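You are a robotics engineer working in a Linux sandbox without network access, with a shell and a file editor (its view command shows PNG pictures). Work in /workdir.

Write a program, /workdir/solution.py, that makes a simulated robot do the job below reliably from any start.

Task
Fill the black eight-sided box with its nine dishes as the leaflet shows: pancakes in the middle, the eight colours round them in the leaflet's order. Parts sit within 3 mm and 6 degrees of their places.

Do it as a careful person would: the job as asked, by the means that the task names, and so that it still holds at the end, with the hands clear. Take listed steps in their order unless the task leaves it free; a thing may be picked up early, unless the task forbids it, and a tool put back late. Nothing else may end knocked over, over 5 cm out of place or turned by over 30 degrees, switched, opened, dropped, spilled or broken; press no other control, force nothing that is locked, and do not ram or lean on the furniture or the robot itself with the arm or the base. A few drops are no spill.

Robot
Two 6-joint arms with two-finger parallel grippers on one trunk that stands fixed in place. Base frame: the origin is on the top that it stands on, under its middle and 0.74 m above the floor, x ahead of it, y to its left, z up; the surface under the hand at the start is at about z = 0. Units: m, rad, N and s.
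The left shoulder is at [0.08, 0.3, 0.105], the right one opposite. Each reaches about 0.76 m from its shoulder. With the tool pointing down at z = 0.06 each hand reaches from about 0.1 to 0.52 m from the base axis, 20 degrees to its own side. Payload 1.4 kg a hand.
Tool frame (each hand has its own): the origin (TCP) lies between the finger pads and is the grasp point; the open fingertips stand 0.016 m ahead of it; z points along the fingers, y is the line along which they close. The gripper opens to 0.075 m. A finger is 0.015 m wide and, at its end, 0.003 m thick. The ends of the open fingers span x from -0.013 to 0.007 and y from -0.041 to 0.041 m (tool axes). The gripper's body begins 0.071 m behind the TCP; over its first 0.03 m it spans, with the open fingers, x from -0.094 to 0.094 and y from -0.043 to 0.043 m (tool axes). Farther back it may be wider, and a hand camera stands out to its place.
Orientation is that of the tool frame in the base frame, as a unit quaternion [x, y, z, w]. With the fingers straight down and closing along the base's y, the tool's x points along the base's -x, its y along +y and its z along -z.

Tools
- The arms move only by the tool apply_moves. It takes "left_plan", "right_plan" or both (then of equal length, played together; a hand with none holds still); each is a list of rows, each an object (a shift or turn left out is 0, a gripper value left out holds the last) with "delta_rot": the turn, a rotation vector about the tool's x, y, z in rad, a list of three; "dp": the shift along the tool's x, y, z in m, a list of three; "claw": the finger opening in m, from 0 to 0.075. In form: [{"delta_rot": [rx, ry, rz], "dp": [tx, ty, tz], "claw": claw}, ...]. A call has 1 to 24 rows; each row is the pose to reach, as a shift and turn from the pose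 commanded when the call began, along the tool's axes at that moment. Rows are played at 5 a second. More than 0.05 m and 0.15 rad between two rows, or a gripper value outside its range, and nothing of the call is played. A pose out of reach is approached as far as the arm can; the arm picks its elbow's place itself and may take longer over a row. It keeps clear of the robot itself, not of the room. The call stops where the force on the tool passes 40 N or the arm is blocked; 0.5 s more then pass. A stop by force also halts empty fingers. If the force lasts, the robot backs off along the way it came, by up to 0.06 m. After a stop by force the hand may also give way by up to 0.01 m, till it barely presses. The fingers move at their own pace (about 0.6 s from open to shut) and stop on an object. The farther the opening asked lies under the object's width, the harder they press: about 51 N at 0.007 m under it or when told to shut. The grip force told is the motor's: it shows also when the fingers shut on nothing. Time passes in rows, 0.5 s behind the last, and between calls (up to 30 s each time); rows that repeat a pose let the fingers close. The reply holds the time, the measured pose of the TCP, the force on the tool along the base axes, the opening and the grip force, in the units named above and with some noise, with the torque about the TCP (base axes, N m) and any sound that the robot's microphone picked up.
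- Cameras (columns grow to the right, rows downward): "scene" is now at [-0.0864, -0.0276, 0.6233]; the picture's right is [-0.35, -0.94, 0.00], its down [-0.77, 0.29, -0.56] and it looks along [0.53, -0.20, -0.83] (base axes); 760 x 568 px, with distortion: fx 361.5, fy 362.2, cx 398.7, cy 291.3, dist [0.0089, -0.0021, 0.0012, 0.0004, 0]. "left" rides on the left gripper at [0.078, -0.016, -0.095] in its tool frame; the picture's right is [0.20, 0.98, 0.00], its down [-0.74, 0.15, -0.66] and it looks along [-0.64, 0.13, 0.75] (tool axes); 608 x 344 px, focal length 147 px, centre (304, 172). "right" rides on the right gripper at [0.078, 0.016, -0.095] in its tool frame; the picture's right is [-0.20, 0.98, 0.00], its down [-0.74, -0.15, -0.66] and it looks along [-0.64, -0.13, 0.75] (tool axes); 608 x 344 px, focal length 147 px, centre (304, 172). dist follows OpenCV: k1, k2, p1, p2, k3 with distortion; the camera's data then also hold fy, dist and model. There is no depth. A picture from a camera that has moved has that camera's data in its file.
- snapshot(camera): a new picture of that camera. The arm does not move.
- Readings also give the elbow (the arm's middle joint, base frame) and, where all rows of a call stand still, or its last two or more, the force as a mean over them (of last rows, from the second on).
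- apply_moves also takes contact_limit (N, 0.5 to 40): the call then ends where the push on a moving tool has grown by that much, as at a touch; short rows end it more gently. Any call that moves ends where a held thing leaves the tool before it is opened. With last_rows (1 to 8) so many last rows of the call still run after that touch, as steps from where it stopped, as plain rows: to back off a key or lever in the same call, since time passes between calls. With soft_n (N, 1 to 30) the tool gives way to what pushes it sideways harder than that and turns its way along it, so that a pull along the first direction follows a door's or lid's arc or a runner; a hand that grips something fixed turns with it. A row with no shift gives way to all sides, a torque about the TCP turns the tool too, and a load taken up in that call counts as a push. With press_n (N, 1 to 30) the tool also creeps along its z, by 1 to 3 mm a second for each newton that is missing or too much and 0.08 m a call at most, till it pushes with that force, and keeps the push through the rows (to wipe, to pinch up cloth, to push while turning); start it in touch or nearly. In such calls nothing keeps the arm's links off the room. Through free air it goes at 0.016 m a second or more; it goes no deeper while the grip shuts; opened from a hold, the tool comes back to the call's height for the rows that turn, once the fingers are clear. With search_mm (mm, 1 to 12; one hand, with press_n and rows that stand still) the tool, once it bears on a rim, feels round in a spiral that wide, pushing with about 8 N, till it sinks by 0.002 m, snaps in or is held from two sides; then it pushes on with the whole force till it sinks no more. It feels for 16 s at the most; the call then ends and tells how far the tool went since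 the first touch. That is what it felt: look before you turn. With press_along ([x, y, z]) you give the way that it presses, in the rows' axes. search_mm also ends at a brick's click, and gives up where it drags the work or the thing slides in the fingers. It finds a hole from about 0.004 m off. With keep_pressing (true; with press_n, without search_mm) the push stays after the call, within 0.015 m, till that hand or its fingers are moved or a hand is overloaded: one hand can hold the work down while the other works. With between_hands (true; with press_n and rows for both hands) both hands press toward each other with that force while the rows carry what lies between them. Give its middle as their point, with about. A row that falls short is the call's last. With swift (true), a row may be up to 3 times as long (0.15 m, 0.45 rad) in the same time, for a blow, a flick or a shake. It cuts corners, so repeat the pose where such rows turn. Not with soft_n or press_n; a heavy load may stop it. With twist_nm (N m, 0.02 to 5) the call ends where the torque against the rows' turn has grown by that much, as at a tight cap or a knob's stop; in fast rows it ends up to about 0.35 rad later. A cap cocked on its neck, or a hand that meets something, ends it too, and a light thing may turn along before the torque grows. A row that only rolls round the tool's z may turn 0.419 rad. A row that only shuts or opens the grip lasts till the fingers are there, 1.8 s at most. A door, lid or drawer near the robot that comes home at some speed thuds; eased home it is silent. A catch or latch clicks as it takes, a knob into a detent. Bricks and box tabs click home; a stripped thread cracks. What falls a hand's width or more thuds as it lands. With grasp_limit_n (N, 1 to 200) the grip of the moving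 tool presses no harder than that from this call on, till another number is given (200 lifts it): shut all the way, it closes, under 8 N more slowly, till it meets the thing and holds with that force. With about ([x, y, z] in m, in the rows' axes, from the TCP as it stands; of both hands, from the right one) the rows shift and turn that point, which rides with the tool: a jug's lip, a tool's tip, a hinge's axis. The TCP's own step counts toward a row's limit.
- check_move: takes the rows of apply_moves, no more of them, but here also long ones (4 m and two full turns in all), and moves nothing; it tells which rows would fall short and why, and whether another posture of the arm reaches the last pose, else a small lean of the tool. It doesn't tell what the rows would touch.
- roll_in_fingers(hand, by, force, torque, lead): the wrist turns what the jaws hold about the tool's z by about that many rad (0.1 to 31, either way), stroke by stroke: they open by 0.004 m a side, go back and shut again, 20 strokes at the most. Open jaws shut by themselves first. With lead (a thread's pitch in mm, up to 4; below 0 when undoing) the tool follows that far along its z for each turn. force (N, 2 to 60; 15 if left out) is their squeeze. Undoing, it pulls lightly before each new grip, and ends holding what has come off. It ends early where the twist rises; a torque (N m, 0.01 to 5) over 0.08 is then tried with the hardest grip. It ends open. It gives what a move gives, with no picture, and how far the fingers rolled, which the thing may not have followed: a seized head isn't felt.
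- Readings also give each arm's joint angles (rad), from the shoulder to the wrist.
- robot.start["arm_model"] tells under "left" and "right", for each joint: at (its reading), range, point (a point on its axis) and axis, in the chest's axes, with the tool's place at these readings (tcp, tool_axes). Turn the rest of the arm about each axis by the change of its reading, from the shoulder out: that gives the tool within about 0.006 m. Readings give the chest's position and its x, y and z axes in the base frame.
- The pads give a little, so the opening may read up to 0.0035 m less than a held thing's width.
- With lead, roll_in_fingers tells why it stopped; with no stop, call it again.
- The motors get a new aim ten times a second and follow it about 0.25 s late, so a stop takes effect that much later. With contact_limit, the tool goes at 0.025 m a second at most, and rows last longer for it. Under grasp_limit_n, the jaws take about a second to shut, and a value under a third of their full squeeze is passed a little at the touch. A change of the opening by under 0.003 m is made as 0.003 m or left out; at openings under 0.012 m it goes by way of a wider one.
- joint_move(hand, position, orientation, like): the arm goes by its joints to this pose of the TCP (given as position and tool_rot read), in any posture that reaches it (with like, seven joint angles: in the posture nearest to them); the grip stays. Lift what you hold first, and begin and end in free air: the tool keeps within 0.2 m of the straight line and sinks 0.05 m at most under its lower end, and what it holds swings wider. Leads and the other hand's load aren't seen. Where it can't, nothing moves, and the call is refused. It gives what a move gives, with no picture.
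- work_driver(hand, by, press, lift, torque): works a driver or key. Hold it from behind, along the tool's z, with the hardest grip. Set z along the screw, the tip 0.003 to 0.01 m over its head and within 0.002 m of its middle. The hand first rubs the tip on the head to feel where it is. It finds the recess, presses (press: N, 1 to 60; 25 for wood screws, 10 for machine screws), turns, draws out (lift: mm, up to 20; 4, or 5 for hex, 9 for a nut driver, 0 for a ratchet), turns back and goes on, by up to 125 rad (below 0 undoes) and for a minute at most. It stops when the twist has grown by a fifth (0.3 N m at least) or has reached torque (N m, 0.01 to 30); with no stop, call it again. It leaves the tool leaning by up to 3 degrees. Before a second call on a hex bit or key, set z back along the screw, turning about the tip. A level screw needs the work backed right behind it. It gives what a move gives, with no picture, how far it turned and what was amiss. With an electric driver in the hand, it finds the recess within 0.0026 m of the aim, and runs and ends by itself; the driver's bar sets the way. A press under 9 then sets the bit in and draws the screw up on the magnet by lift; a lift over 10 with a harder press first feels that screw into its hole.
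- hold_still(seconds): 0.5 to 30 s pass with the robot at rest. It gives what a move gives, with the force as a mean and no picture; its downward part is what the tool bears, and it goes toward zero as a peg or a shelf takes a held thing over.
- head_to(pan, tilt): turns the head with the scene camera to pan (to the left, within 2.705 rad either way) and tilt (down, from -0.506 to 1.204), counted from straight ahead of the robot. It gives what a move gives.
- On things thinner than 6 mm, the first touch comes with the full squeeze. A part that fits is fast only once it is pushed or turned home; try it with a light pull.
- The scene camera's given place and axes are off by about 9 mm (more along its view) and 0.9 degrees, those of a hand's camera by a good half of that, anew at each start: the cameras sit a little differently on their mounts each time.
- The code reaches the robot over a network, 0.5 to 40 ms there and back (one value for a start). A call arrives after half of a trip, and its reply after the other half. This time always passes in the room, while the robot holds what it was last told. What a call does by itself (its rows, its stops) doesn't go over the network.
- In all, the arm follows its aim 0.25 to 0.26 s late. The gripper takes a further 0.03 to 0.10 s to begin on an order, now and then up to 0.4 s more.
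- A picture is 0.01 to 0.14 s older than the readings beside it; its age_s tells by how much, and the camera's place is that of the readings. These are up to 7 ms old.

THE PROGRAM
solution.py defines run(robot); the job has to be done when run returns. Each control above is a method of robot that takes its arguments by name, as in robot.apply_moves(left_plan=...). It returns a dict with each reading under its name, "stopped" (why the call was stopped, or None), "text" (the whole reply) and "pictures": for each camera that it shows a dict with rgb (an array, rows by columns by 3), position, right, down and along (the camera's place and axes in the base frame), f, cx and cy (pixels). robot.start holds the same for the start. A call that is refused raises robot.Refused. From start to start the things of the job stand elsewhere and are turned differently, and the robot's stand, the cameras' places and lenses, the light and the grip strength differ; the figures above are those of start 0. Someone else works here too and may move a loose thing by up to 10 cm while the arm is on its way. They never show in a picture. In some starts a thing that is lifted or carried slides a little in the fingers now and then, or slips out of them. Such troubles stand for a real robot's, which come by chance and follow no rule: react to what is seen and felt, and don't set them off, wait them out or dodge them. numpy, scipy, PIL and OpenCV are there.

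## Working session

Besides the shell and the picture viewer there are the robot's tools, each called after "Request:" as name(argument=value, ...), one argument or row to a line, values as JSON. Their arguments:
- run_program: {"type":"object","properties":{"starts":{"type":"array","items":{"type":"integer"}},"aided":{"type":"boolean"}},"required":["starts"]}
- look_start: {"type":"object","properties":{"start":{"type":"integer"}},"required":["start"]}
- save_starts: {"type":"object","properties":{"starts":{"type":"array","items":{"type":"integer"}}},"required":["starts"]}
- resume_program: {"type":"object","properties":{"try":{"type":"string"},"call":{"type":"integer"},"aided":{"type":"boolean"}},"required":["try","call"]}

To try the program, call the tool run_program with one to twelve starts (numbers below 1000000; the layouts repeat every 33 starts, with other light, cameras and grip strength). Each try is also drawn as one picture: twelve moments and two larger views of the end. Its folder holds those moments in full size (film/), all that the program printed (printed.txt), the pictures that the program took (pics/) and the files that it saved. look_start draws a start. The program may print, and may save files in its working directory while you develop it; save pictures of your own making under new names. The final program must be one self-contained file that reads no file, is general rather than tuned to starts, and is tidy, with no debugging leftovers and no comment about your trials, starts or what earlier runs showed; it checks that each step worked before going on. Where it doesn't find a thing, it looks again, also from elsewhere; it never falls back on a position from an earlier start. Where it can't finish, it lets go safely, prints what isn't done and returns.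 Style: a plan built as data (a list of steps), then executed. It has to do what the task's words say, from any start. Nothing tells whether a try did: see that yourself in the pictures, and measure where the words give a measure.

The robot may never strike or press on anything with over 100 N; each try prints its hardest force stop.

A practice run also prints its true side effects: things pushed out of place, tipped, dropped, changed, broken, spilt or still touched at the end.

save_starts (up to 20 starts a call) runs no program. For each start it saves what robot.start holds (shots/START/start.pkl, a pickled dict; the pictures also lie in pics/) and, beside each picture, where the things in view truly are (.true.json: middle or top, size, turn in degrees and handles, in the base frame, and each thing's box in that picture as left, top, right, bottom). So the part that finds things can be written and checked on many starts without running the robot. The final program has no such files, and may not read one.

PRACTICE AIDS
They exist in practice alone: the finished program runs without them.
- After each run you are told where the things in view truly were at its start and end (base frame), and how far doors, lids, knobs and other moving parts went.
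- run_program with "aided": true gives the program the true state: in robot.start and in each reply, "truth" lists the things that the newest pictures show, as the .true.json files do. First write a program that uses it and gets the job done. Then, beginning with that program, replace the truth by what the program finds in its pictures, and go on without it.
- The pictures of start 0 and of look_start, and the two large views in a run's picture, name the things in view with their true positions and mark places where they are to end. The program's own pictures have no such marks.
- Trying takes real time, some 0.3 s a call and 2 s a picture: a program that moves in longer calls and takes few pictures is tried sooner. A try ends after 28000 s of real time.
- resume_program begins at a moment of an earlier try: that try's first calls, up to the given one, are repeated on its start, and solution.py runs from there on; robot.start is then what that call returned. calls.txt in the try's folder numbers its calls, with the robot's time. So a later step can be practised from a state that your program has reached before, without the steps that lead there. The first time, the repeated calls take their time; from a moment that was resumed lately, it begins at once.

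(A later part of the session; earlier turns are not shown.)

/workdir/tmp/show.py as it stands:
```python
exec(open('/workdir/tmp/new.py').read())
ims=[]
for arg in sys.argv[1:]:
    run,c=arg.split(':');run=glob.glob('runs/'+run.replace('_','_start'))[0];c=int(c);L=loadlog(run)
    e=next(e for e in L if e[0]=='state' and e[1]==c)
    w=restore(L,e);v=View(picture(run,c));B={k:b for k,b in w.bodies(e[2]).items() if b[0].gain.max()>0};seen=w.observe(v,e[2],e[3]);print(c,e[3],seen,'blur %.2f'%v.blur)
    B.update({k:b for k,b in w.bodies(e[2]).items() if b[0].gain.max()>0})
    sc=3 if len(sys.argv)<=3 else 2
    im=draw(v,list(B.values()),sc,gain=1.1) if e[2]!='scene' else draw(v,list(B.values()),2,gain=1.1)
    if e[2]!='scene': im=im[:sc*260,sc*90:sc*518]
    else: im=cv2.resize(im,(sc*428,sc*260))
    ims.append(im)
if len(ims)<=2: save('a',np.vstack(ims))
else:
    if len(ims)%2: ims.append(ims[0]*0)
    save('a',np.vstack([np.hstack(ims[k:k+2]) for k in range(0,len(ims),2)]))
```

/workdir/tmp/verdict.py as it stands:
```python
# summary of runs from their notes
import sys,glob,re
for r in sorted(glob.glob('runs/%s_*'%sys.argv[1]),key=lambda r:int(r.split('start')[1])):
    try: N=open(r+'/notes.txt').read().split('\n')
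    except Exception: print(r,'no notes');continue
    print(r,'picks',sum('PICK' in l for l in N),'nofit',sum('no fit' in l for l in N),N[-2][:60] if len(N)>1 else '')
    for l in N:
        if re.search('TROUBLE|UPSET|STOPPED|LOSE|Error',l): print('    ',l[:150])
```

Request:
run_program(
  starts=[4,5,7,9,10,11,12,14,15,16],
  aided=true,
)

```text
start 4: the program ran to its end; ended at 578 s after 334 calls; force stops 0; side effects: none; picture: runs/009_start4/film.png
truly, at the start (base frame, m): eight-sided lacquer box middle [0.246, -0.211, 0.015], turned -86.0 degrees; carrot dish middle [0.296, -0.406, 0.022], turned -119.0 degrees; cucumber dish middle [0.158, -0.038, 0.022], turned 84.0 degrees; beef dish middle [0.218, -0.497, 0.022], turned 69.0 degrees; egg yolk dish middle [0.363, 0.053, 0.022], turned 13.0 degrees; radish dish middle [0.252, -0.024, 0.022], turned -97.0 degrees; red pepper dish middle [0.338, -0.516, 0.022], turned -157.0 degrees; black mushroom dish middle [0.187, 0.067, 0.022], turned 6.0 degrees; pancake dish middle [0.333, -0.031, 0.029], turned 149.0 degrees; platter leaflet middle [0.535, -0.226, 0.133], turned -93.0 degrees; tray of four dishes middle [0.264, -0.458, 0.007], turned -95.0 degrees; tray of five dishes middle [0.254, 0.024, 0.007], turned -92.0 degrees
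truly, at the end (base frame, m): eight-sided lacquer box middle [0.246, -0.211, 0.015], turned -86.0 degrees; carrot dish middle [0.304, -0.206, 0.026], turned -87.0 degrees; cucumber dish middle [0.29, -0.249, 0.026], turned -131.0 degrees; beef dish middle [0.25, -0.269, 0.026], turned -176.0 degrees; egg yolk dish middle [0.207, -0.255, 0.026], turned 139.0 degrees; red cabbage dish middle [0.187, -0.215, 0.026], turned 95.0 degrees; radish dish middle [0.202, -0.173, 0.026], turned 49.0 degrees; red pepper dish middle [0.24, -0.152, 0.026], turned 4.0 degrees; black mushroom dish middle [0.283, -0.167, 0.026], turned -41.0 degrees; pancake dish middle [0.245, -0.21, 0.033], turned 94.0 degrees; tray of four dishes middle [0.264, -0.458, 0.007], turned -95.0 degrees; platter leaflet middle [0.535, -0.226, 0.133], turned -93.0 degrees; tray of five dishes middle [0.254, 0.024, 0.007], turned -92.0 degrees; patchwork cloth middle [0.275, -0.789, 0.025], its own corners [[0.284, -0.803, 0.005], [0.268, -0.901, 0.008], [0.266, -0.769, 0.062], [0.23, -0.703, 0.006]], 15% lying open; flat bamboo basket middle [0.255, -0.795, 0.018], turned -90.0 degrees
{'calls': 334, 'pics': 129, 't': 578.1} real 808 cpu 78 troubles 0

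start 5: the program ran to its end; ended at 1636 s after 656 calls; force stops 0; side effects: none; picture: runs/009_start5/film.png
truly, at the start (base frame, m): eight-sided lacquer box middle [0.246, -0.192, 0.015], turned -98.0 degrees; carrot dish middle [0.325, -0.412, 0.022], turned -80.0 degrees; cucumber dish middle [0.176, -0.004, 0.022], turned 80.0 degrees; beef dish middle [0.198, -0.511, 0.022], turned -98.0 degrees; egg yolk dish middle [0.261, 0.092, 0.022], turned 5.0 degrees; red cabbage dish middle [0.187, -0.408, 0.022], turned -163.0 degrees; radish dish middle [0.26, -0.004, 0.022], turned -95.0 degrees; red pepper dish middle [0.325, -0.508, 0.022], turned -5.0 degrees; black mushroom dish middle [0.163, 0.079, 0.022], turned -3.0 degrees; pancake dish middle [0.339, 0.062, 0.029], turned 89.0 degrees; platter leaflet middle [0.525, -0.218, 0.133], turned -89.0 degrees; tray of four dishes middle [0.27, -0.46, 0.007], turned -90.0 degrees; tray of five dishes middle [0.261, 0.044, 0.007], turned -90.0 degrees
truly, at the end (base frame, m): eight-sided lacquer box middle [0.246, -0.192, 0.015], turned -98.0 degrees; carrot dish middle [0.303, -0.2, 0.026], turned -98.0 degrees; cucumber dish middle [0.199, -0.078, 0.027], turned -125.0 degrees; beef dish middle [0.238, -0.25, 0.026], turned 172.0 degrees; egg yolk dish middle [0.2, -0.227, 0.026], turned 127.0 degrees; red cabbage dish middle [0.188, -0.185, 0.026], turned 82.0 degrees; radish dish middle [0.21, -0.145, 0.026], turned 36.0 degrees; red pepper dish middle [0.254, -0.134, 0.026], turned -7.0 degrees; black mushroom dish middle [0.292, -0.156, 0.026], turned -52.0 degrees; pancake dish middle [0.339, 0.062, 0.029], turned 89.0 degrees; tray of four dishes middle [0.27,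 -0.46, 0.007], turned -90.0 degrees; platter leaflet middle [0.525, -0.218, 0.133], turned -89.0 degrees; tray of five dishes middle [0.261, 0.044, 0.007], turned -90.0 degrees; patchwork cloth middle [0.275, -0.789, 0.025], its own corners [[0.284, -0.803, 0.005], [0.268, -0.901, 0.008], [0.266, -0.769, 0.062], [0.23, -0.703, 0.006]], 15% lying open; flat bamboo basket middle [0.255, -0.795, 0.018], turned -90.0 degrees
Gave up: cannot find: cucumber. Not seen in place: cucumber, pancake.
{'calls': 656, 'pics': 334, 't': 1636.3} real 1984 cpu 683 troubles 13

start 7: the program ran to its end; ended at 744 s after 463 calls; force stops 0; side effects: none; picture: runs/009_start7/film.png
truly, at the start (base frame, m): eight-sided lacquer box middle [0.356, -0.206, 0.015], turned 8.0 degrees; carrot dish middle [0.424, -0.41, 0.022], turned 99.0 degrees; cucumber dish middle [0.231, 0.006, 0.022], turned 80.0 degrees; beef dish middle [0.238, -0.535, 0.022], turned -55.0 degrees; egg yolk dish middle [0.316, 0.102, 0.022], turned 5.0 degrees; red cabbage dish middle [0.314, -0.404, 0.022], turned 121.0 degrees; radish dish middle [0.315, 0.006, 0.022], turned -95.0 degrees; red pepper dish middle [0.375, -0.508, 0.022], turned -5.0 degrees; black mushroom dish middle [0.231, 0.103, 0.022], turned 175.0 degrees; pancake dish middle [0.421, 0.123, 0.029], turned -111.0 degrees; platter leaflet middle [0.598, -0.286, 0.133], turned -90.0 degrees; tray of four dishes middle [0.32, -0.46, 0.007], turned -90.0 degrees; tray of five dishes middle [0.316, 0.054, 0.007], turned -90.0 degrees
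truly, at the end (base frame, m): eight-sided lacquer box middle [0.356, -0.206, 0.015], turned 8.0 degrees; carrot dish middle [0.415, -0.198, 0.026], turned -83.0 degrees; cucumber dish middle [0.403, -0.241, 0.026], turned -128.0 degrees; beef dish middle [0.364, -0.263, 0.026], turned -173.0 degrees; egg yolk dish middle [0.32, -0.252, 0.026], turned 142.0 degrees; red cabbage dish middle [0.298, -0.213, 0.026], turned 97.0 degrees; radish dish middle [0.31, -0.17, 0.026], turned 52.0 degrees; red pepper dish middle [0.349, -0.147, 0.026], turned 7.0 degrees; black mushroom dish middle [0.392, -0.159, 0.026], turned -38.0 degrees; pancake dish middle [0.355, -0.206, 0.033], turned -172.0 degrees; tray of four dishes middle [0.32, -0.46, 0.007], turned -90.0 degrees; platter leaflet middle [0.598, -0.286, 0.133], turned -90.0 degrees; tray of five dishes middle [0.316, 0.054, 0.007], turned -90.0 degrees; patchwork cloth middle [0.325, -0.789, 0.025], its own corners [[0.334, -0.803, 0.005], [0.318, -0.901, 0.008], [0.316, -0.769, 0.062], [0.28, -0.703, 0.006]], 15% lying open; flat bamboo basket middle [0.305, -0.795, 0.018], turned -90.0 degrees
{'calls': 463, 'pics': 163, 't': 744.2} real 958 cpu 86 troubles 0

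start 9: the program ran to its end; ended at 923 s after 585 calls; force stops 0; side effects: none; picture: runs/009_start9/film.png
truly, at the start (base frame, m): eight-sided lacquer box middle [0.295, -0.17, 0.015], turned -90.0 degrees; carrot dish middle [0.411, -0.357, 0.022], turned 9.0 degrees; cucumber dish middle [0.222, 0.022, 0.022], turned 76.0 degrees; beef dish middle [0.272, -0.45, 0.022], turned -169.0 degrees; egg yolk dish middle [0.313, 0.112, 0.022], turned 1.0 degrees; red cabbage dish middle [0.271, -0.354, 0.022], turned 96.0 degrees; radish dish middle [0.306, 0.016, 0.022], turned -99.0 degrees; red pepper dish middle [0.382, -0.449, 0.022], turned -4.0 degrees; black mushroom dish middle [0.229, 0.118, 0.022], turned 171.0 degrees; pancake dish middle [0.414, 0.013, 0.029], turned 132.0 degrees; tray of four dishes middle [0.326, -0.402, 0.007], turned -89.0 degrees; platter leaflet middle [0.592, -0.153, 0.133], turned -91.0 degrees; tray of five dishes middle [0.31, 0.064, 0.007], turned -94.0 degrees
truly, at the end (base frame, m): eight-sided lacquer box middle [0.295, -0.17, 0.015], turned -90.0 degrees; carrot dish middle [0.353, -0.169, 0.026], turned -90.0 degrees; cucumber dish middle [0.337, -0.212, 0.026], turned -135.0 degrees; beef dish middle [0.295, -0.228, 0.026], turned -180.0 degrees; egg yolk dish middle [0.254, -0.212, 0.026], turned 134.0 degrees; red cabbage dish middle [0.236, -0.17, 0.026], turned 91.0 degrees; radish dish middle [0.253, -0.128, 0.026], turned 45.0 degrees; red pepper dish middle [0.296, -0.112, 0.026], turned 0.0 degrees; black mushroom dish middle [0.336, -0.129, 0.026], turned -45.0 degrees; pancake dish middle [0.295, -0.171, 0.033], turned 135.0 degrees; tray of four dishes middle [0.326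, -0.402, 0.007], turned -89.0 degrees; tray of five dishes middle [0.31, 0.064, 0.007], turned -94.0 degrees; patchwork cloth middle [0.325, -0.739, 0.025], its own corners [[0.334, -0.753, 0.005], [0.318, -0.851, 0.008], [0.316, -0.719, 0.062], [0.28, -0.653, 0.006]], 15% lying open; flat bamboo basket middle [0.305, -0.745, 0.018], turned -90.0 degrees; platter leaflet middle [0.592, -0.153, 0.133], turned -91.0 degrees
Gave up: no way to the box for: red cabbage, radish, red pepper. Not seen in place: red cabbage, radish, red pepper.
{'calls': 585, 'pics': 212, 't': 923.3} real 1154 cpu 160 troubles 15

start 10: the program ran to its end; ended at 787 s after 473 calls; force stops 0; side effects: none; picture: runs/009_start10/film.png
truly, at the start (base frame, m): eight-sided lacquer box middle [0.288, -0.176, 0.015], turned -81.0 degrees; carrot dish middle [0.357, -0.388, 0.022], turned -86.0 degrees; cucumber dish middle [0.234, 0.015, 0.022], turned 80.0 degrees; beef dish middle [0.26, -0.477, 0.022], turned -169.0 degrees; egg yolk dish middle [0.319, 0.111, 0.022], turned 5.0 degrees; red cabbage dish middle [0.256, -0.371, 0.022], turned -78.0 degrees; radish dish middle [0.319, 0.015, 0.022], turned -95.0 degrees; red pepper dish middle [0.37, -0.476, 0.022], turned -4.0 degrees; black mushroom dish middle [0.234, 0.112, 0.022], turned 175.0 degrees; pancake dish middle [0.407, 0.063, 0.029], turned -78.0 degrees; tray of four dishes middle [0.314, -0.428, 0.007], turned -89.0 degrees; platter leaflet middle [0.583, -0.185, 0.133], turned -92.0 degrees; tray of five dishes middle [0.319, 0.063, 0.007], turned -90.0 degrees
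truly, at the end (base frame, m): eight-sided lacquer box middle [0.288, -0.176, 0.015], turned -81.0 degrees; carrot dish middle [0.345, -0.166, 0.026], turned -80.0 degrees; cucumber dish middle [0.336, -0.21, 0.026], turned -127.0 degrees; beef dish middle [0.297, -0.234, 0.026], turned -171.0 degrees; egg yolk dish middle [0.254, -0.224, 0.026], turned 144.0 degrees; red cabbage dish middle [0.23, -0.185, 0.026], turned 100.0 degrees; radish dish middle [0.24, -0.142, 0.026], turned 55.0 degrees; red pepper dish middle [0.279, -0.119, 0.026], turned 10.0 degrees; black mushroom dish middle [0.322, -0.128, 0.026], turned -35.0 degrees; pancake dish middle [0.287, -0.176, 0.033], turned -126.0 degrees; tray of four dishes middle [0.314, -0.428, 0.007], turned -89.0 degrees; tray of five dishes middle [0.319, 0.063, 0.007], turned -90.0 degrees; patchwork cloth middle [0.325, -0.739, 0.025], its own corners [[0.334, -0.753, 0.005], [0.318, -0.851, 0.008], [0.316, -0.719, 0.062], [0.28, -0.653, 0.006]], 15% lying open; platter leaflet middle [0.583, -0.185, 0.133], turned -92.0 degrees; flat bamboo basket middle [0.305, -0.745, 0.018], turned -90.0 degrees
{'calls': 473, 'pics': 158, 't': 786.7} real 1004 cpu 117 troubles 2

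start 11: the program ran to its end; ended at 555 s after 324 calls; force stops 0; side effects: none; picture: runs/009_start11/film.png
truly, at the start (base frame, m): eight-sided lacquer box middle [0.237, -0.225, 0.015], turned -101.0 degrees; carrot dish middle [0.345, -0.422, 0.022], turned -88.0 degrees; cucumber dish middle [0.178, -0.014, 0.022], turned 79.0 degrees; beef dish middle [0.222, -0.521, 0.022], turned -169.0 degrees; egg yolk dish middle [0.265, 0.08, 0.022], turned 4.0 degrees; red cabbage dish middle [0.176, -0.42, 0.022], turned -97.0 degrees; radish dish middle [0.263, -0.016, 0.022], turned -96.0 degrees; red pepper dish middle [0.371, -0.523, 0.022], turned 30.0 degrees; black mushroom dish middle [0.18, 0.082, 0.022], turned 174.0 degrees; pancake dish middle [0.36, 0.022, 0.029], turned -127.0 degrees; tray of four dishes middle [0.276, -0.473, 0.007], turned -89.0 degrees; patchwork cloth middle [0.275, -0.789, 0.025], its own corners [[0.284, -0.803, 0.005], [0.268, -0.901, 0.008], [0.266, -0.769, 0.062], [0.23, -0.703, 0.006]], 15% lying open; tray of five dishes middle [0.264, 0.032, 0.007], turned -91.0 degrees; flat bamboo basket middle [0.255, -0.795, 0.018], turned -90.0 degrees; platter leaflet middle [0.546, -0.227, 0.133], turned -87.0 degrees
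truly, at the end (base frame, m): eight-sided lacquer box middle [0.237, -0.225, 0.015], turned -101.0 degrees; carrot dish middle [0.294, -0.235, 0.026], turned -101.0 degrees; cucumber dish middle [0.269, -0.273, 0.026], turned -146.0 degrees; beef dish middle [0.226, -0.282, 0.026], turned 168.0 degrees; egg yolk dish middle [0.189, -0.257, 0.026], turned 124.0 degrees; red cabbage dish middle [0.18, -0.214, 0.026], turned 80.0 degrees; radish dish middle [0.204, -0.176, 0.026], turned 34.0 degrees; red pepper dish middle [0.248, -0.167, 0.026], turned -10.0 degrees; black mushroom dish middle [0.285, -0.192, 0.026], turned -57.0 degrees; pancake dish middle [0.237, -0.225, 0.033], turned -146.0 degrees; tray of four dishes middle [0.276, -0.473, 0.007], turned -89.0 degrees; platter leaflet middle [0.546, -0.227, 0.133], turned -87.0 degrees; tray of five dishes middle [0.264, 0.032, 0.007], turned -91.0 degrees; patchwork cloth middle [0.275, -0.789, 0.025], its own corners [[0.284, -0.803, 0.005], [0.268, -0.901, 0.008], [0.266, -0.769, 0.062], [0.23, -0.703, 0.006]], 15% lying open; flat bamboo basket middle [0.255, -0.795, 0.018], turned -90.0 degrees
{'calls': 324, 'pics': 117, 't': 555.4} real 714 cpu 69 troubles 0

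start 12: the program ran to its end; ended at 499 s after 323 calls; force stops 0; side effects: none; picture: runs/009_start12/film.png
truly, at the start (base frame, m): eight-sided lacquer box middle [0.264, -0.199, 0.015], turned 169.0 degrees; carrot dish middle [0.325, -0.412, 0.022], turned -80.0 degrees; cucumber dish middle [0.176, -0.011, 0.022], turned 84.0 degrees; beef dish middle [0.2, -0.519, 0.022], turned -84.0 degrees; egg yolk dish middle [0.255, 0.09, 0.022], turned 9.0 degrees; radish dish middle [0.328, -0.007, 0.022], turned 22.0 degrees; red pepper dish middle [0.325, -0.508, 0.022], turned -5.0 degrees; black mushroom dish middle [0.17, 0.085, 0.022], turned 179.0 degrees; pancake dish middle [0.338, 0.12, 0.029], turned -176.0 degrees; platter leaflet middle [0.536, -0.225, 0.133], turned -89.0 degrees; tray of four dishes middle [0.27, -0.46, 0.007], turned -90.0 degrees; tray of five dishes middle [0.258, 0.043, 0.007], turned -86.0 degrees
truly, at the end (base frame, m): eight-sided lacquer box middle [0.264, -0.199, 0.015], turned 169.0 degrees; carrot dish middle [0.321, -0.209, 0.026], turned -101.0 degrees; cucumber dish middle [0.176, -0.011, 0.022], turned 84.0 degrees; beef dish middle [0.253, -0.256, 0.026], turned 169.0 degrees; egg yolk dish middle [0.255, 0.09, 0.022], turned 9.0 degrees; red cabbage dish middle [0.207, -0.189, 0.026], turned 79.0 degrees; radish dish middle [0.328, -0.006, 0.022], turned 22.0 degrees; red pepper dish middle [0.275, -0.142, 0.026], turned -11.0 degrees; black mushroom dish middle [0.312, -0.166, 0.026], turned -56.0 degrees; pancake dish middle [0.338, 0.12, 0.029], turned -176.0 degrees; tray of four dishes middle [0.27, -0.46, 0.007], turned -90.0 degrees; platter leaflet middle [0.536, -0.225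, 0.133], turned -89.0 degrees; tray of five dishes middle [0.258, 0.043, 0.007], turned -86.0 degrees; patchwork cloth middle [0.275, -0.789, 0.025], its own corners [[0.284, -0.803, 0.005], [0.268, -0.901, 0.008], [0.266, -0.769, 0.062], [0.23, -0.703, 0.006]], 15% lying open; flat bamboo basket middle [0.255, -0.795, 0.018], turned -90.0 degrees
Gave up: the red pepper is in the way of the radish. Not seen in place: cucumber, egg yolk, radish, red pepper, pancake.
{'calls': 323, 'pics': 117, 't': 498.8} real 651 cpu 56 troubles 13

start 14: the program ran to its end; ended at 656 s after 415 calls; force stops 0; side effects: none; picture: runs/009_start14/film.png
truly, at the start (base frame, m): eight-sided lacquer box middle [0.294, -0.218, 0.015], turned -87.0 degrees; carrot dish middle [0.322, -0.521, 0.022], turned -80.0 degrees; cucumber dish middle [0.216, -0.014, 0.022], turned 76.0 degrees; beef dish middle [0.211, -0.516, 0.022], turned -40.0 degrees; egg yolk dish middle [0.332, 0.074, 0.022], turned 15.0 degrees; red cabbage dish middle [0.365, -0.386, 0.022], turned -96.0 degrees; radish dish middle [0.3, -0.02, 0.022], turned -99.0 degrees; red pepper dish middle [0.414, -0.518, 0.022], turned 1.0 degrees; black mushroom dish middle [0.207, 0.078, 0.022], turned 93.0 degrees; pancake dish middle [0.406, -0.027, 0.029], turned -144.0 degrees; platter leaflet middle [0.602, -0.269, 0.133], turned -91.0 degrees; tray of four dishes middle [0.313, -0.454, 0.007], turned -90.0 degrees; tray of five dishes middle [0.304, 0.028, 0.007], turned -93.0 degrees
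truly, at the end (base frame, m): eight-sided lacquer box middle [0.294, -0.218, 0.015], turned -87.0 degrees; carrot dish middle [0.353, -0.215, 0.026], turned -87.0 degrees; cucumber dish middle [0.338, -0.258, 0.026], turned -133.0 degrees; beef dish middle [0.297, -0.277, 0.026], turned -177.0 degrees; egg yolk dish middle [0.255, -0.262, 0.026], turned 137.0 degrees; red cabbage dish middle [0.236, -0.222, 0.026], turned 93.0 degrees; radish dish middle [0.25, -0.179, 0.026], turned 48.0 degrees; red pepper dish middle [0.291, -0.16, 0.026], turned 4.0 degrees; black mushroom dish middle [0.333, -0.175, 0.026], turned -41.0 degrees; pancake dish middle [0.406, -0.027, 0.029], turned -144.0 degrees; tray of four dishes middle [0.313, -0.454, 0.007], turned -90.0 degrees; platter leaflet middle [0.602, -0.269, 0.133], turned -91.0 degrees; tray of five dishes middle [0.304, 0.028, 0.007], turned -93.0 degrees; patchwork cloth middle [0.325, -0.789, 0.025], its own corners [[0.334, -0.803, 0.005], [0.318, -0.901, 0.008], [0.316, -0.769, 0.062], [0.28, -0.703, 0.006]], 15% lying open; flat bamboo basket middle [0.305, -0.795, 0.018], turned -90.0 degrees
Gave up: no way to the box for: radish. Not seen in place: radish, pancake.
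{'calls': 415, 'pics': 143, 't': 656.4} real 881 cpu 80 troubles 13

start 15: the program ran to its end; ended at 865 s after 567 calls; force stops 0; side effects: none; picture: runs/009_start15/film.png
truly, at the start (base frame, m): eight-sided lacquer box middle [0.295, -0.17, 0.015], turned -90.0 degrees; carrot dish middle [0.406, -0.364, 0.022], turned 62.0 degrees; cucumber dish middle [0.239, 0.009, 0.022], turned 81.0 degrees; beef dish middle [0.309, -0.47, 0.022], turned 82.0 degrees; egg yolk dish middle [0.322, 0.106, 0.022], turned 6.0 degrees; red cabbage dish middle [0.304, -0.342, 0.022], turned 169.0 degrees; radish dish middle [0.331, 0.026, 0.022], turned -3.0 degrees; red pepper dish middle [0.409, -0.471, 0.022], turned -44.0 degrees; black mushroom dish middle [0.237, 0.105, 0.022], turned 176.0 degrees; pancake dish middle [0.425, 0.099, 0.029], turned 146.0 degrees; tray of four dishes middle [0.317, -0.405, 0.007], turned -90.0 degrees; platter leaflet middle [0.6, -0.235, 0.133], turned -89.0 degrees; tray of five dishes middle [0.323, 0.059, 0.007], turned -89.0 degrees
truly, at the end (base frame, m): eight-sided lacquer box middle [0.295, -0.17, 0.015], turned -90.0 degrees; carrot dish middle [0.353, -0.169, 0.026], turned -90.0 degrees; cucumber dish middle [0.336, -0.211, 0.026], turned -136.0 degrees; beef dish middle [0.295, -0.228, 0.026], turned 179.0 degrees; egg yolk dish middle [0.254, -0.211, 0.026], turned 135.0 degrees; red cabbage dish middle [0.236, -0.169, 0.026], turned 89.0 degrees; radish dish middle [0.254, -0.128, 0.026], turned 45.0 degrees; red pepper dish middle [0.295, -0.112, 0.026], turned 0.0 degrees; black mushroom dish middle [0.336, -0.129, 0.026], turned -45.0 degrees; pancake dish middle [0.295,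 -0.169, 0.033], turned 135.0 degrees; tray of four dishes middle [0.317, -0.405, 0.007], turned -90.0 degrees; tray of five dishes middle [0.323, 0.059, 0.007], turned -89.0 degrees; platter leaflet middle [0.6, -0.235, 0.133], turned -89.0 degrees; patchwork cloth middle [0.325, -0.739, 0.025], its own corners [[0.334, -0.753, 0.005], [0.318, -0.851, 0.008], [0.316, -0.719, 0.062], [0.28, -0.653, 0.006]], 15% lying open; flat bamboo basket middle [0.305, -0.745, 0.018], turned -90.0 degrees
{'calls': 567, 'pics': 180, 't': 865.3} real 1124 cpu 116 troubles 3

start 16: the program ran to its end; ended at 618 s after 355 calls; force stops 0; side effects: none; picture: runs/009_start16/film.png
truly, at the start (base frame, m): eight-sided lacquer box middle [0.246, -0.234, 0.015], turned -89.0 degrees; carrot dish middle [0.352, -0.412, 0.022], turned 128.0 degrees; cucumber dish middle [0.169, -0.025, 0.022], turned 79.0 degrees; beef dish middle [0.212, -0.526, 0.022], turned -170.0 degrees; egg yolk dish middle [0.255, 0.07, 0.022], turned 4.0 degrees; red cabbage dish middle [0.211, -0.43, 0.022], turned 95.0 degrees; radish dish middle [0.353, 0.093, 0.022], turned 122.0 degrees; red pepper dish middle [0.347, -0.54, 0.022], turned 57.0 degrees; black mushroom dish middle [0.17, 0.072, 0.022], turned 174.0 degrees; pancake dish middle [0.357, -0.015, 0.029], turned -137.0 degrees; platter leaflet middle [0.552, -0.153, 0.133], turned -89.0 degrees; tray of four dishes middle [0.267, -0.478, 0.007], turned -90.0 degrees; tray of five dishes middle [0.255, 0.022, 0.007], turned -91.0 degrees
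truly, at the end (base frame, m): eight-sided lacquer box middle [0.246, -0.234, 0.015], turned -89.0 degrees; carrot dish middle [0.305, -0.234, 0.026], turned -90.0 degrees; cucumber dish middle [0.288, -0.275, 0.026], turned -135.0 degrees; beef dish middle [0.246, -0.292, 0.026], turned -180.0 degrees; egg yolk dish middle [0.205, -0.276, 0.026], turned 135.0 degrees; red cabbage dish middle [0.188, -0.234, 0.026], turned 90.0 degrees; radish dish middle [0.205, -0.193, 0.026], turned 46.0 degrees; red pepper dish middle [0.245, -0.174, 0.026], turned 1.0 degrees; black mushroom dish middle [0.287, -0.192, 0.026], turned -45.0 degrees; pancake dish middle [0.245, -0.234, 0.033], turned -180.0 degrees; tray of four dishes middle [0.267, -0.478, 0.007], turned -90.0 degrees; platter leaflet middle [0.552, -0.153, 0.133], turned -89.0 degrees; tray of five dishes middle [0.255, 0.022, 0.007], turned -91.0 degrees; patchwork cloth middle [0.275, -0.789, 0.025], its own corners [[0.284, -0.803, 0.005], [0.268, -0.901, 0.008], [0.266, -0.769, 0.062], [0.23, -0.703, 0.006]], 15% lying open; flat bamboo basket middle [0.255, -0.795, 0.018], turned -90.0 degrees
{'calls': 355, 'pics': 126, 't': 617.7} real 829 cpu 71 troubles 0
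```

```bash
cd /workdir; export OMP_NUM_THREADS=1; python3 tmp/verdict.py 009 | awk '{k=$0; sub(/^ *\[[0-9]+ [0-9]+s\] */,"",k); if(k!=p) print; p=k}' | cut -c1-170
```

```text
runs/009_start4 picks 12 nofit 4 [333 572s] search right still lost []
     [139 258s]   UPSET black mushroom right q 0.64 chi 214 [ 0.08  0.38 -5.69 -0.   -0.12 -0.34]
     [285 497s]   UPSET box table q 0.50 chi 66 [-0.45  2.49  1.37  0.09 -1.03 -0.07]
     [287 502s]   UPSET cucumber right q 0.67 chi 88 [-0.54 -0.17 -3.25  1.3   0.43  0.23]
runs/009_start5 picks 11 nofit 22 [654 1624s] TROUBLE cannot find: cucumber
     [309 514s] STOPPED stopped in row 12 (right hand): the held thing left the tool; the commanded pose is now the measured one | t: 513.7
     [309 514s] TROUBLE the right arm stopped: stopped in row 12 (right hand): the held thing left the tool; the commanded pose is now the measured one
     [311 516s]   LOSE ('cucumber',)
     [312 516s]   UPSET red pepper box q 0.75 chi 52 [-2.69  2.03  0.05  0.17  0.21  0.41]
     [312 516s]   UPSET red cabbage box q 0.62 chi 64 [ 2.2   2.61  1.28  1.26  0.05 -0.22]
     [312 516s]   UPSET black mushroom box q 0.71 chi 43 [-2.85 -0.69 -0.52 -0.58 -0.12 -0.18]
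     [312 516s]   UPSET box table q 0.59 chi 57 [-3.1   0.09  0.05 -1.66 -0.26 -0.63]
     [313 516s]   UPSET red cabbage box q 0.56 chi 39 [-2.8  -4.06  1.45  0.09  0.45  0.56]
     [347 604s] TROUBLE cannot find: cucumber
     [502 1168s]   UPSET red pepper box q 0.59 chi 75 [ 2.9  -2.32  0.91  0.06 -0.52  0.14]
     [502 1168s]   UPSET black mushroom box q 0.83 chi 68 [ 4.18 -0.07 -0.28  0.14 -0.3   0.34]
     [502 1168s]   UPSET carrot box q 0.74 chi 74 [ 3.35  3.15 -0.56  0.73 -0.25  0.33]
     [502 1168s]   UPSET box table q 0.60 chi 83 [ 3.3  -0.16 -0.05 -0.13  0.03 -0.29]
     [502 1168s]   LOSE ('red pepper',)
     [503 1168s]   UPSET egg yolk box q 0.51 chi 52 [ 3.58 -0.82 -0.19 -2.37 -0.32  0.76]
     [503 1168s]   UPSET box table q 0.60 chi 60 [-3.32  1.03  1.52  0.5  -0.35  0.27]
     [505 1178s]   UPSET black mushroom box q 0.74 chi 43 [-3.27 -0.13  0.53 -0.9  -0.48  0.05]
     [505 1178s]   UPSET carrot box q 0.79 chi 40 [-2.46 -2.46  0.81 -0.56 -0.14 -0.21]
     [505 1178s]   UPSET egg yolk box q 0.78 chi 33 [-2.83  0.13 -0.68  0.11 -0.03 -0.3 ]
     [514 1202s] TROUBLE cannot find: cucumber
     [586 1406s]   UPSET red pepper box q 0.56 chi 80 [ 3.09 -2.69  0.85 -0.37 -0.76 -0.02]
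     [586 1406s]   UPSET black mushroom box q 0.80 chi 64 [3.75 0.08 0.2  0.09 0.09 0.15]
     [586 1406s]   UPSET carrot box q 0.73 chi 57 [ 2.63  2.88  0.08  0.2  -0.09  0.3 ]
     [586 1406s]   UPSET box table q 0.57 chi 90 [ 3.38 -0.09 -0.55 -0.19  0.24 -0.31]
     [587 1406s]   UPSET egg yolk box q 0.55 chi 45 [ 2.85 -0.39 -0.6  -1.63  0.15  0.72]
     [587 1406s]   UPSET box table q 0.61 chi 52 [-2.95  1.17  1.56  0.48 -0.3   0.26]
     [589 1414s]   UPSET red pepper box q 0.86 chi 31 [-2.36  2.5  -0.25  1.17  0.17 -0.13]
     [598 1440s] TROUBLE cannot find: cucumber
runs/009_start7 picks 14 nofit 9 [461 739s] search right still lost []
     [289 449s]   UPSET egg yolk right q 0.74 chi 42 [ 0.72 -1.48 -0.84 -3.06 -0.92  0.25]
     [289 449s]   LOSE ('radish',)
runs/009_start9 picks 15 nofit 14 [583 918s] TROUBLE no way to the box for: red cabbage, radis
     [20 50s]   LOSE ('red pepper',)
     [20 50s] TROUBLE lost sight of: red pepper
     [30 68s] STOPPED stopped in row 7 (right hand): the held thing left the tool; the commanded pose is now the measured one | t: 67.6
     [30 68s] TROUBLE the right arm stopped: stopped in row 7 (right hand): the held thing left the tool; the commanded pose is now the measured one
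     [32 70s]   LOSE ('red pepper',)
     [45 90s]   UPSET red pepper right q 0.68 chi 339 [-0.07  0.86 -6.22  1.97 -0.15  0.16]
     [113 194s]   UPSET beef right q 0.76 chi 96 [ 0.33 -0.4  -3.41 -0.86 -0.47 -0.4 ]
     [332 533s]   UPSET egg yolk right q 0.74 chi 275 [ 0.24 -0.93 -5.77 -1.21  0.18  0.03]
     [379 604s]   UPSET black mushroom box q 0.52 chi 40 [ 0.83  0.45 -1.08  4.68 -2.91 -1.74]
     [435 685s]   UPSET cucumber right q 0.63 chi 40 [-0.57 -0.25 -2.21  0.68  1.24  0.39]
     [491 770s]   UPSET radish box q 0.66 chi 91 [ 1.56  5.65  6.09 -0.63  1.58  0.18]
     [493 776s]   UPSET radish box q 0.46 chi 32 [ 3.3   1.2   0.03  0.92 -1.15  0.41]
     [493 776s] TROUBLE no way to the box for: radish
     [495 778s]   UPSET radish box q 0.75 chi 47 [-7.81 -2.35  2.96 -1.86  1.7  -1.31]
     [495 778s]   UPSET red cabbage box q 0.73 chi 164 [ 2.82  6.24  4.26 10.43 -6.19  0.21]
     [499 785s] TROUBLE no way to the box for: red cabbage, radish
     [519 815s]   UPSET red pepper box q 0.71 chi 33 [-1.55  1.59 -0.66 -0.23 -1.23 -0.18]
     [519 815s] TROUBLE no way to the box for: red cabbage, radish, red pepper
     [549 860s] TROUBLE no way to the box for: red cabbage, radish
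     [553 867s]   LOSE ('black mushroom',)
     [557 876s]   UPSET box table q 0.76 chi 32 [-1.4  -1.84 -0.37  0.01 -0.65 -0.34]
     [557 876s] TROUBLE no way to the box for: red cabbage, radish, red pepper
     [567 893s] TROUBLE no way to the box for: red cabbage, radish, red pepper, black mushroom
     [575 906s] TROUBLE no way to the box for: red cabbage, radish, red pepper
runs/009_start10 picks 14 nofit 10 [471 780s] search right still lost []
     [19 50s]   LOSE ('red pepper',)
     [19 50s] TROUBLE lost sight of: red pepper
     [195 338s]   LOSE ('red pepper',)
     [262 450s]   LOSE ('carrot',)
     [378 633s] TROUBLE the cucumber does not go down
     [433 719s]   UPSET carrot box q 0.52 chi 99 [ 0.33 10.72  0.76 -0.08 -1.12 -0.02]
     [446 743s]   UPSET carrot box q 0.79 chi 235 [-0.23 -7.7  -0.1  -0.29  0.36  0.16]
runs/009_start11 picks 11 nofit 4 [323 551s] search right still lost []
     [128 226s]   LOSE ('red pepper',)
runs/009_start12 picks 9 nofit 0 [322 493s] RELEASED radish table [174.88   4.47  12.08] Fals
     [198 326s]   LOSE ('red pepper',)
     [268 435s] TROUBLE the red pepper is in the way of the radish
runs/009_start14 picks 13 nofit 8 [414 652s] TROUBLE no way to the box for: radish
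     [30 66s]   UPSET red pepper right q 0.67 chi 54 [-0.08  0.02 -2.57 -0.02  0.13  0.22]
     [184 310s]   UPSET black mushroom right q 0.62 chi 262 [-0.95  0.33 -6.01  1.85  0.23 -0.35]
     [269 447s]   LOSE ('radish',)
     [314 520s] STOPPED stopped in row 8 (right hand): the held thing left the tool; the commanded pose is now the measured one | t: 520.2
     [314 520s] TROUBLE the right arm stopped: stopped in row 8 (right hand): the held thing left the tool; the commanded pose is now the measured one
     [316 522s]   LOSE ('cucumber',)
     [356 585s]   UPSET cucumber right q 0.68 chi 238 [ 0.28 -1.07 -4.95 -3.79 -0.92 -0.84]
     [392 631s] TROUBLE no way to the box for: radish
runs/009_start15 picks 13 nofit 9 [565 858s] search right still lost []
     [133 210s]   UPSET carrot box q 0.76 chi 38 [-1.43 -0.8   2.92 -0.94  1.7   0.07]
     [339 520s] TROUBLE the egg yolk does not go down
runs/009_start16 picks 12 nofit 8 [353 611s] search right still lost []
     [156 282s]   UPSET egg yolk table q 0.79 chi 69 [-0.26  3.59 -0.55 -0.88  0.16  0.  ]
```

```bash
cd /workdir && export OMP_NUM_THREADS=1; for x in 12:198 14:269 10:195 10:262 11:128 7:289; do grep "^\[${x#*:} " runs/009_start${x%:*}/notes.txt | cut -c1-150; done; cat tmp/zoom.py; python3 tmp/show.py 009_12:198 009_14:269 009_10:195 009_10:262 009_11:128 009_7:289
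```

```text
[198 326s]   LOSE ('red pepper',)
[198 326s] search right still lost []
[269 447s]   no fit right radish ['0.41'] 266
[269 447s]   no fit right radish ['0.44', '0.41', '0.41'] 262
[269 447s]   LOSE ('radish',)
[269 447s]   steer 0.5/2.0 [-0.19  0.23  0.2   0.22 -0.21  0.17] calls 2
[195 338s]   LOSE ('red pepper',)
[195 338s] search right still lost ['red pepper']
[262 450s]   LOSE ('carrot',)
[262 450s] search left still lost ['carrot']
[128 226s]   LOSE ('red pepper',)
[128 226s] search right still lost ['red pepper']
[289 449s]   UPSET egg yolk right q 0.74 chi 42 [ 0.72 -1.48 -0.84 -3.06 -0.92  0.25]
[289 449s]   no fit right radish ['0.33'] 180
[289 449s]   no fit right radish ['0.40', '0.34', '0.33'] 172
[289 449s]   LOSE ('radish',)
[289 449s] search right still lost ['radish']
exec(open('/workdir/tmp/new.py').read())
ims=[]
for arg in sys.argv[1:]:
    run,c=arg.split(':');run=glob.glob('runs/*'+run)[-1] if not run.startswith('runs') else run;c=int(c);L=loadlog(run)
    e=next(e for e in L if e[0]=='state' and e[1]==c)
    w=restore(L,e);v=View(picture(run,c));seen=w.observe(v,e[2],e[3])
    B=w.bodies(e[2]);n=e[3][0];uv=v.project(at(B[n][1],B[n][0].middle)).astype(int);crop=(uv[0]-52,uv[1]-48,uv[0]+52,uv[1]+48)
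    raw=cv2.resize(np.clip(255*(v.rgb/255)**.75,0,255).astype(np.uint8),None,fx=4,fy=4,interpolation=cv2.INTER_CUBIC)[crop[1]*4:crop[3]*4,crop[0]*4:crop[2]*4]
    ims.append(np.vstack([raw,draw(v,list(B.values()),4,crop)]))
save('a',np.hstack(ims))
198 ('black mushroom',) {'cucumber', 'egg yolk', 'box', 'black mushroom'} blur 0.93
269 ('egg yolk',) {'cucumber', 'egg yolk', 'red cabbage'} blur 0.99
195 ('radish',) {'cucumber', 'radish', 'egg yolk', 'box'} blur 0.67
262 ('egg yolk',) {'cucumber', 'radish', 'egg yolk', 'box'} blur 0.95
128 ('black mushroom',) {'cucumber', 'egg yolk', 'box', 'black mushroom'} blur 0.69
289 ('egg yolk',) {'cucumber', 'egg yolk', 'box'} blur 0.83
```

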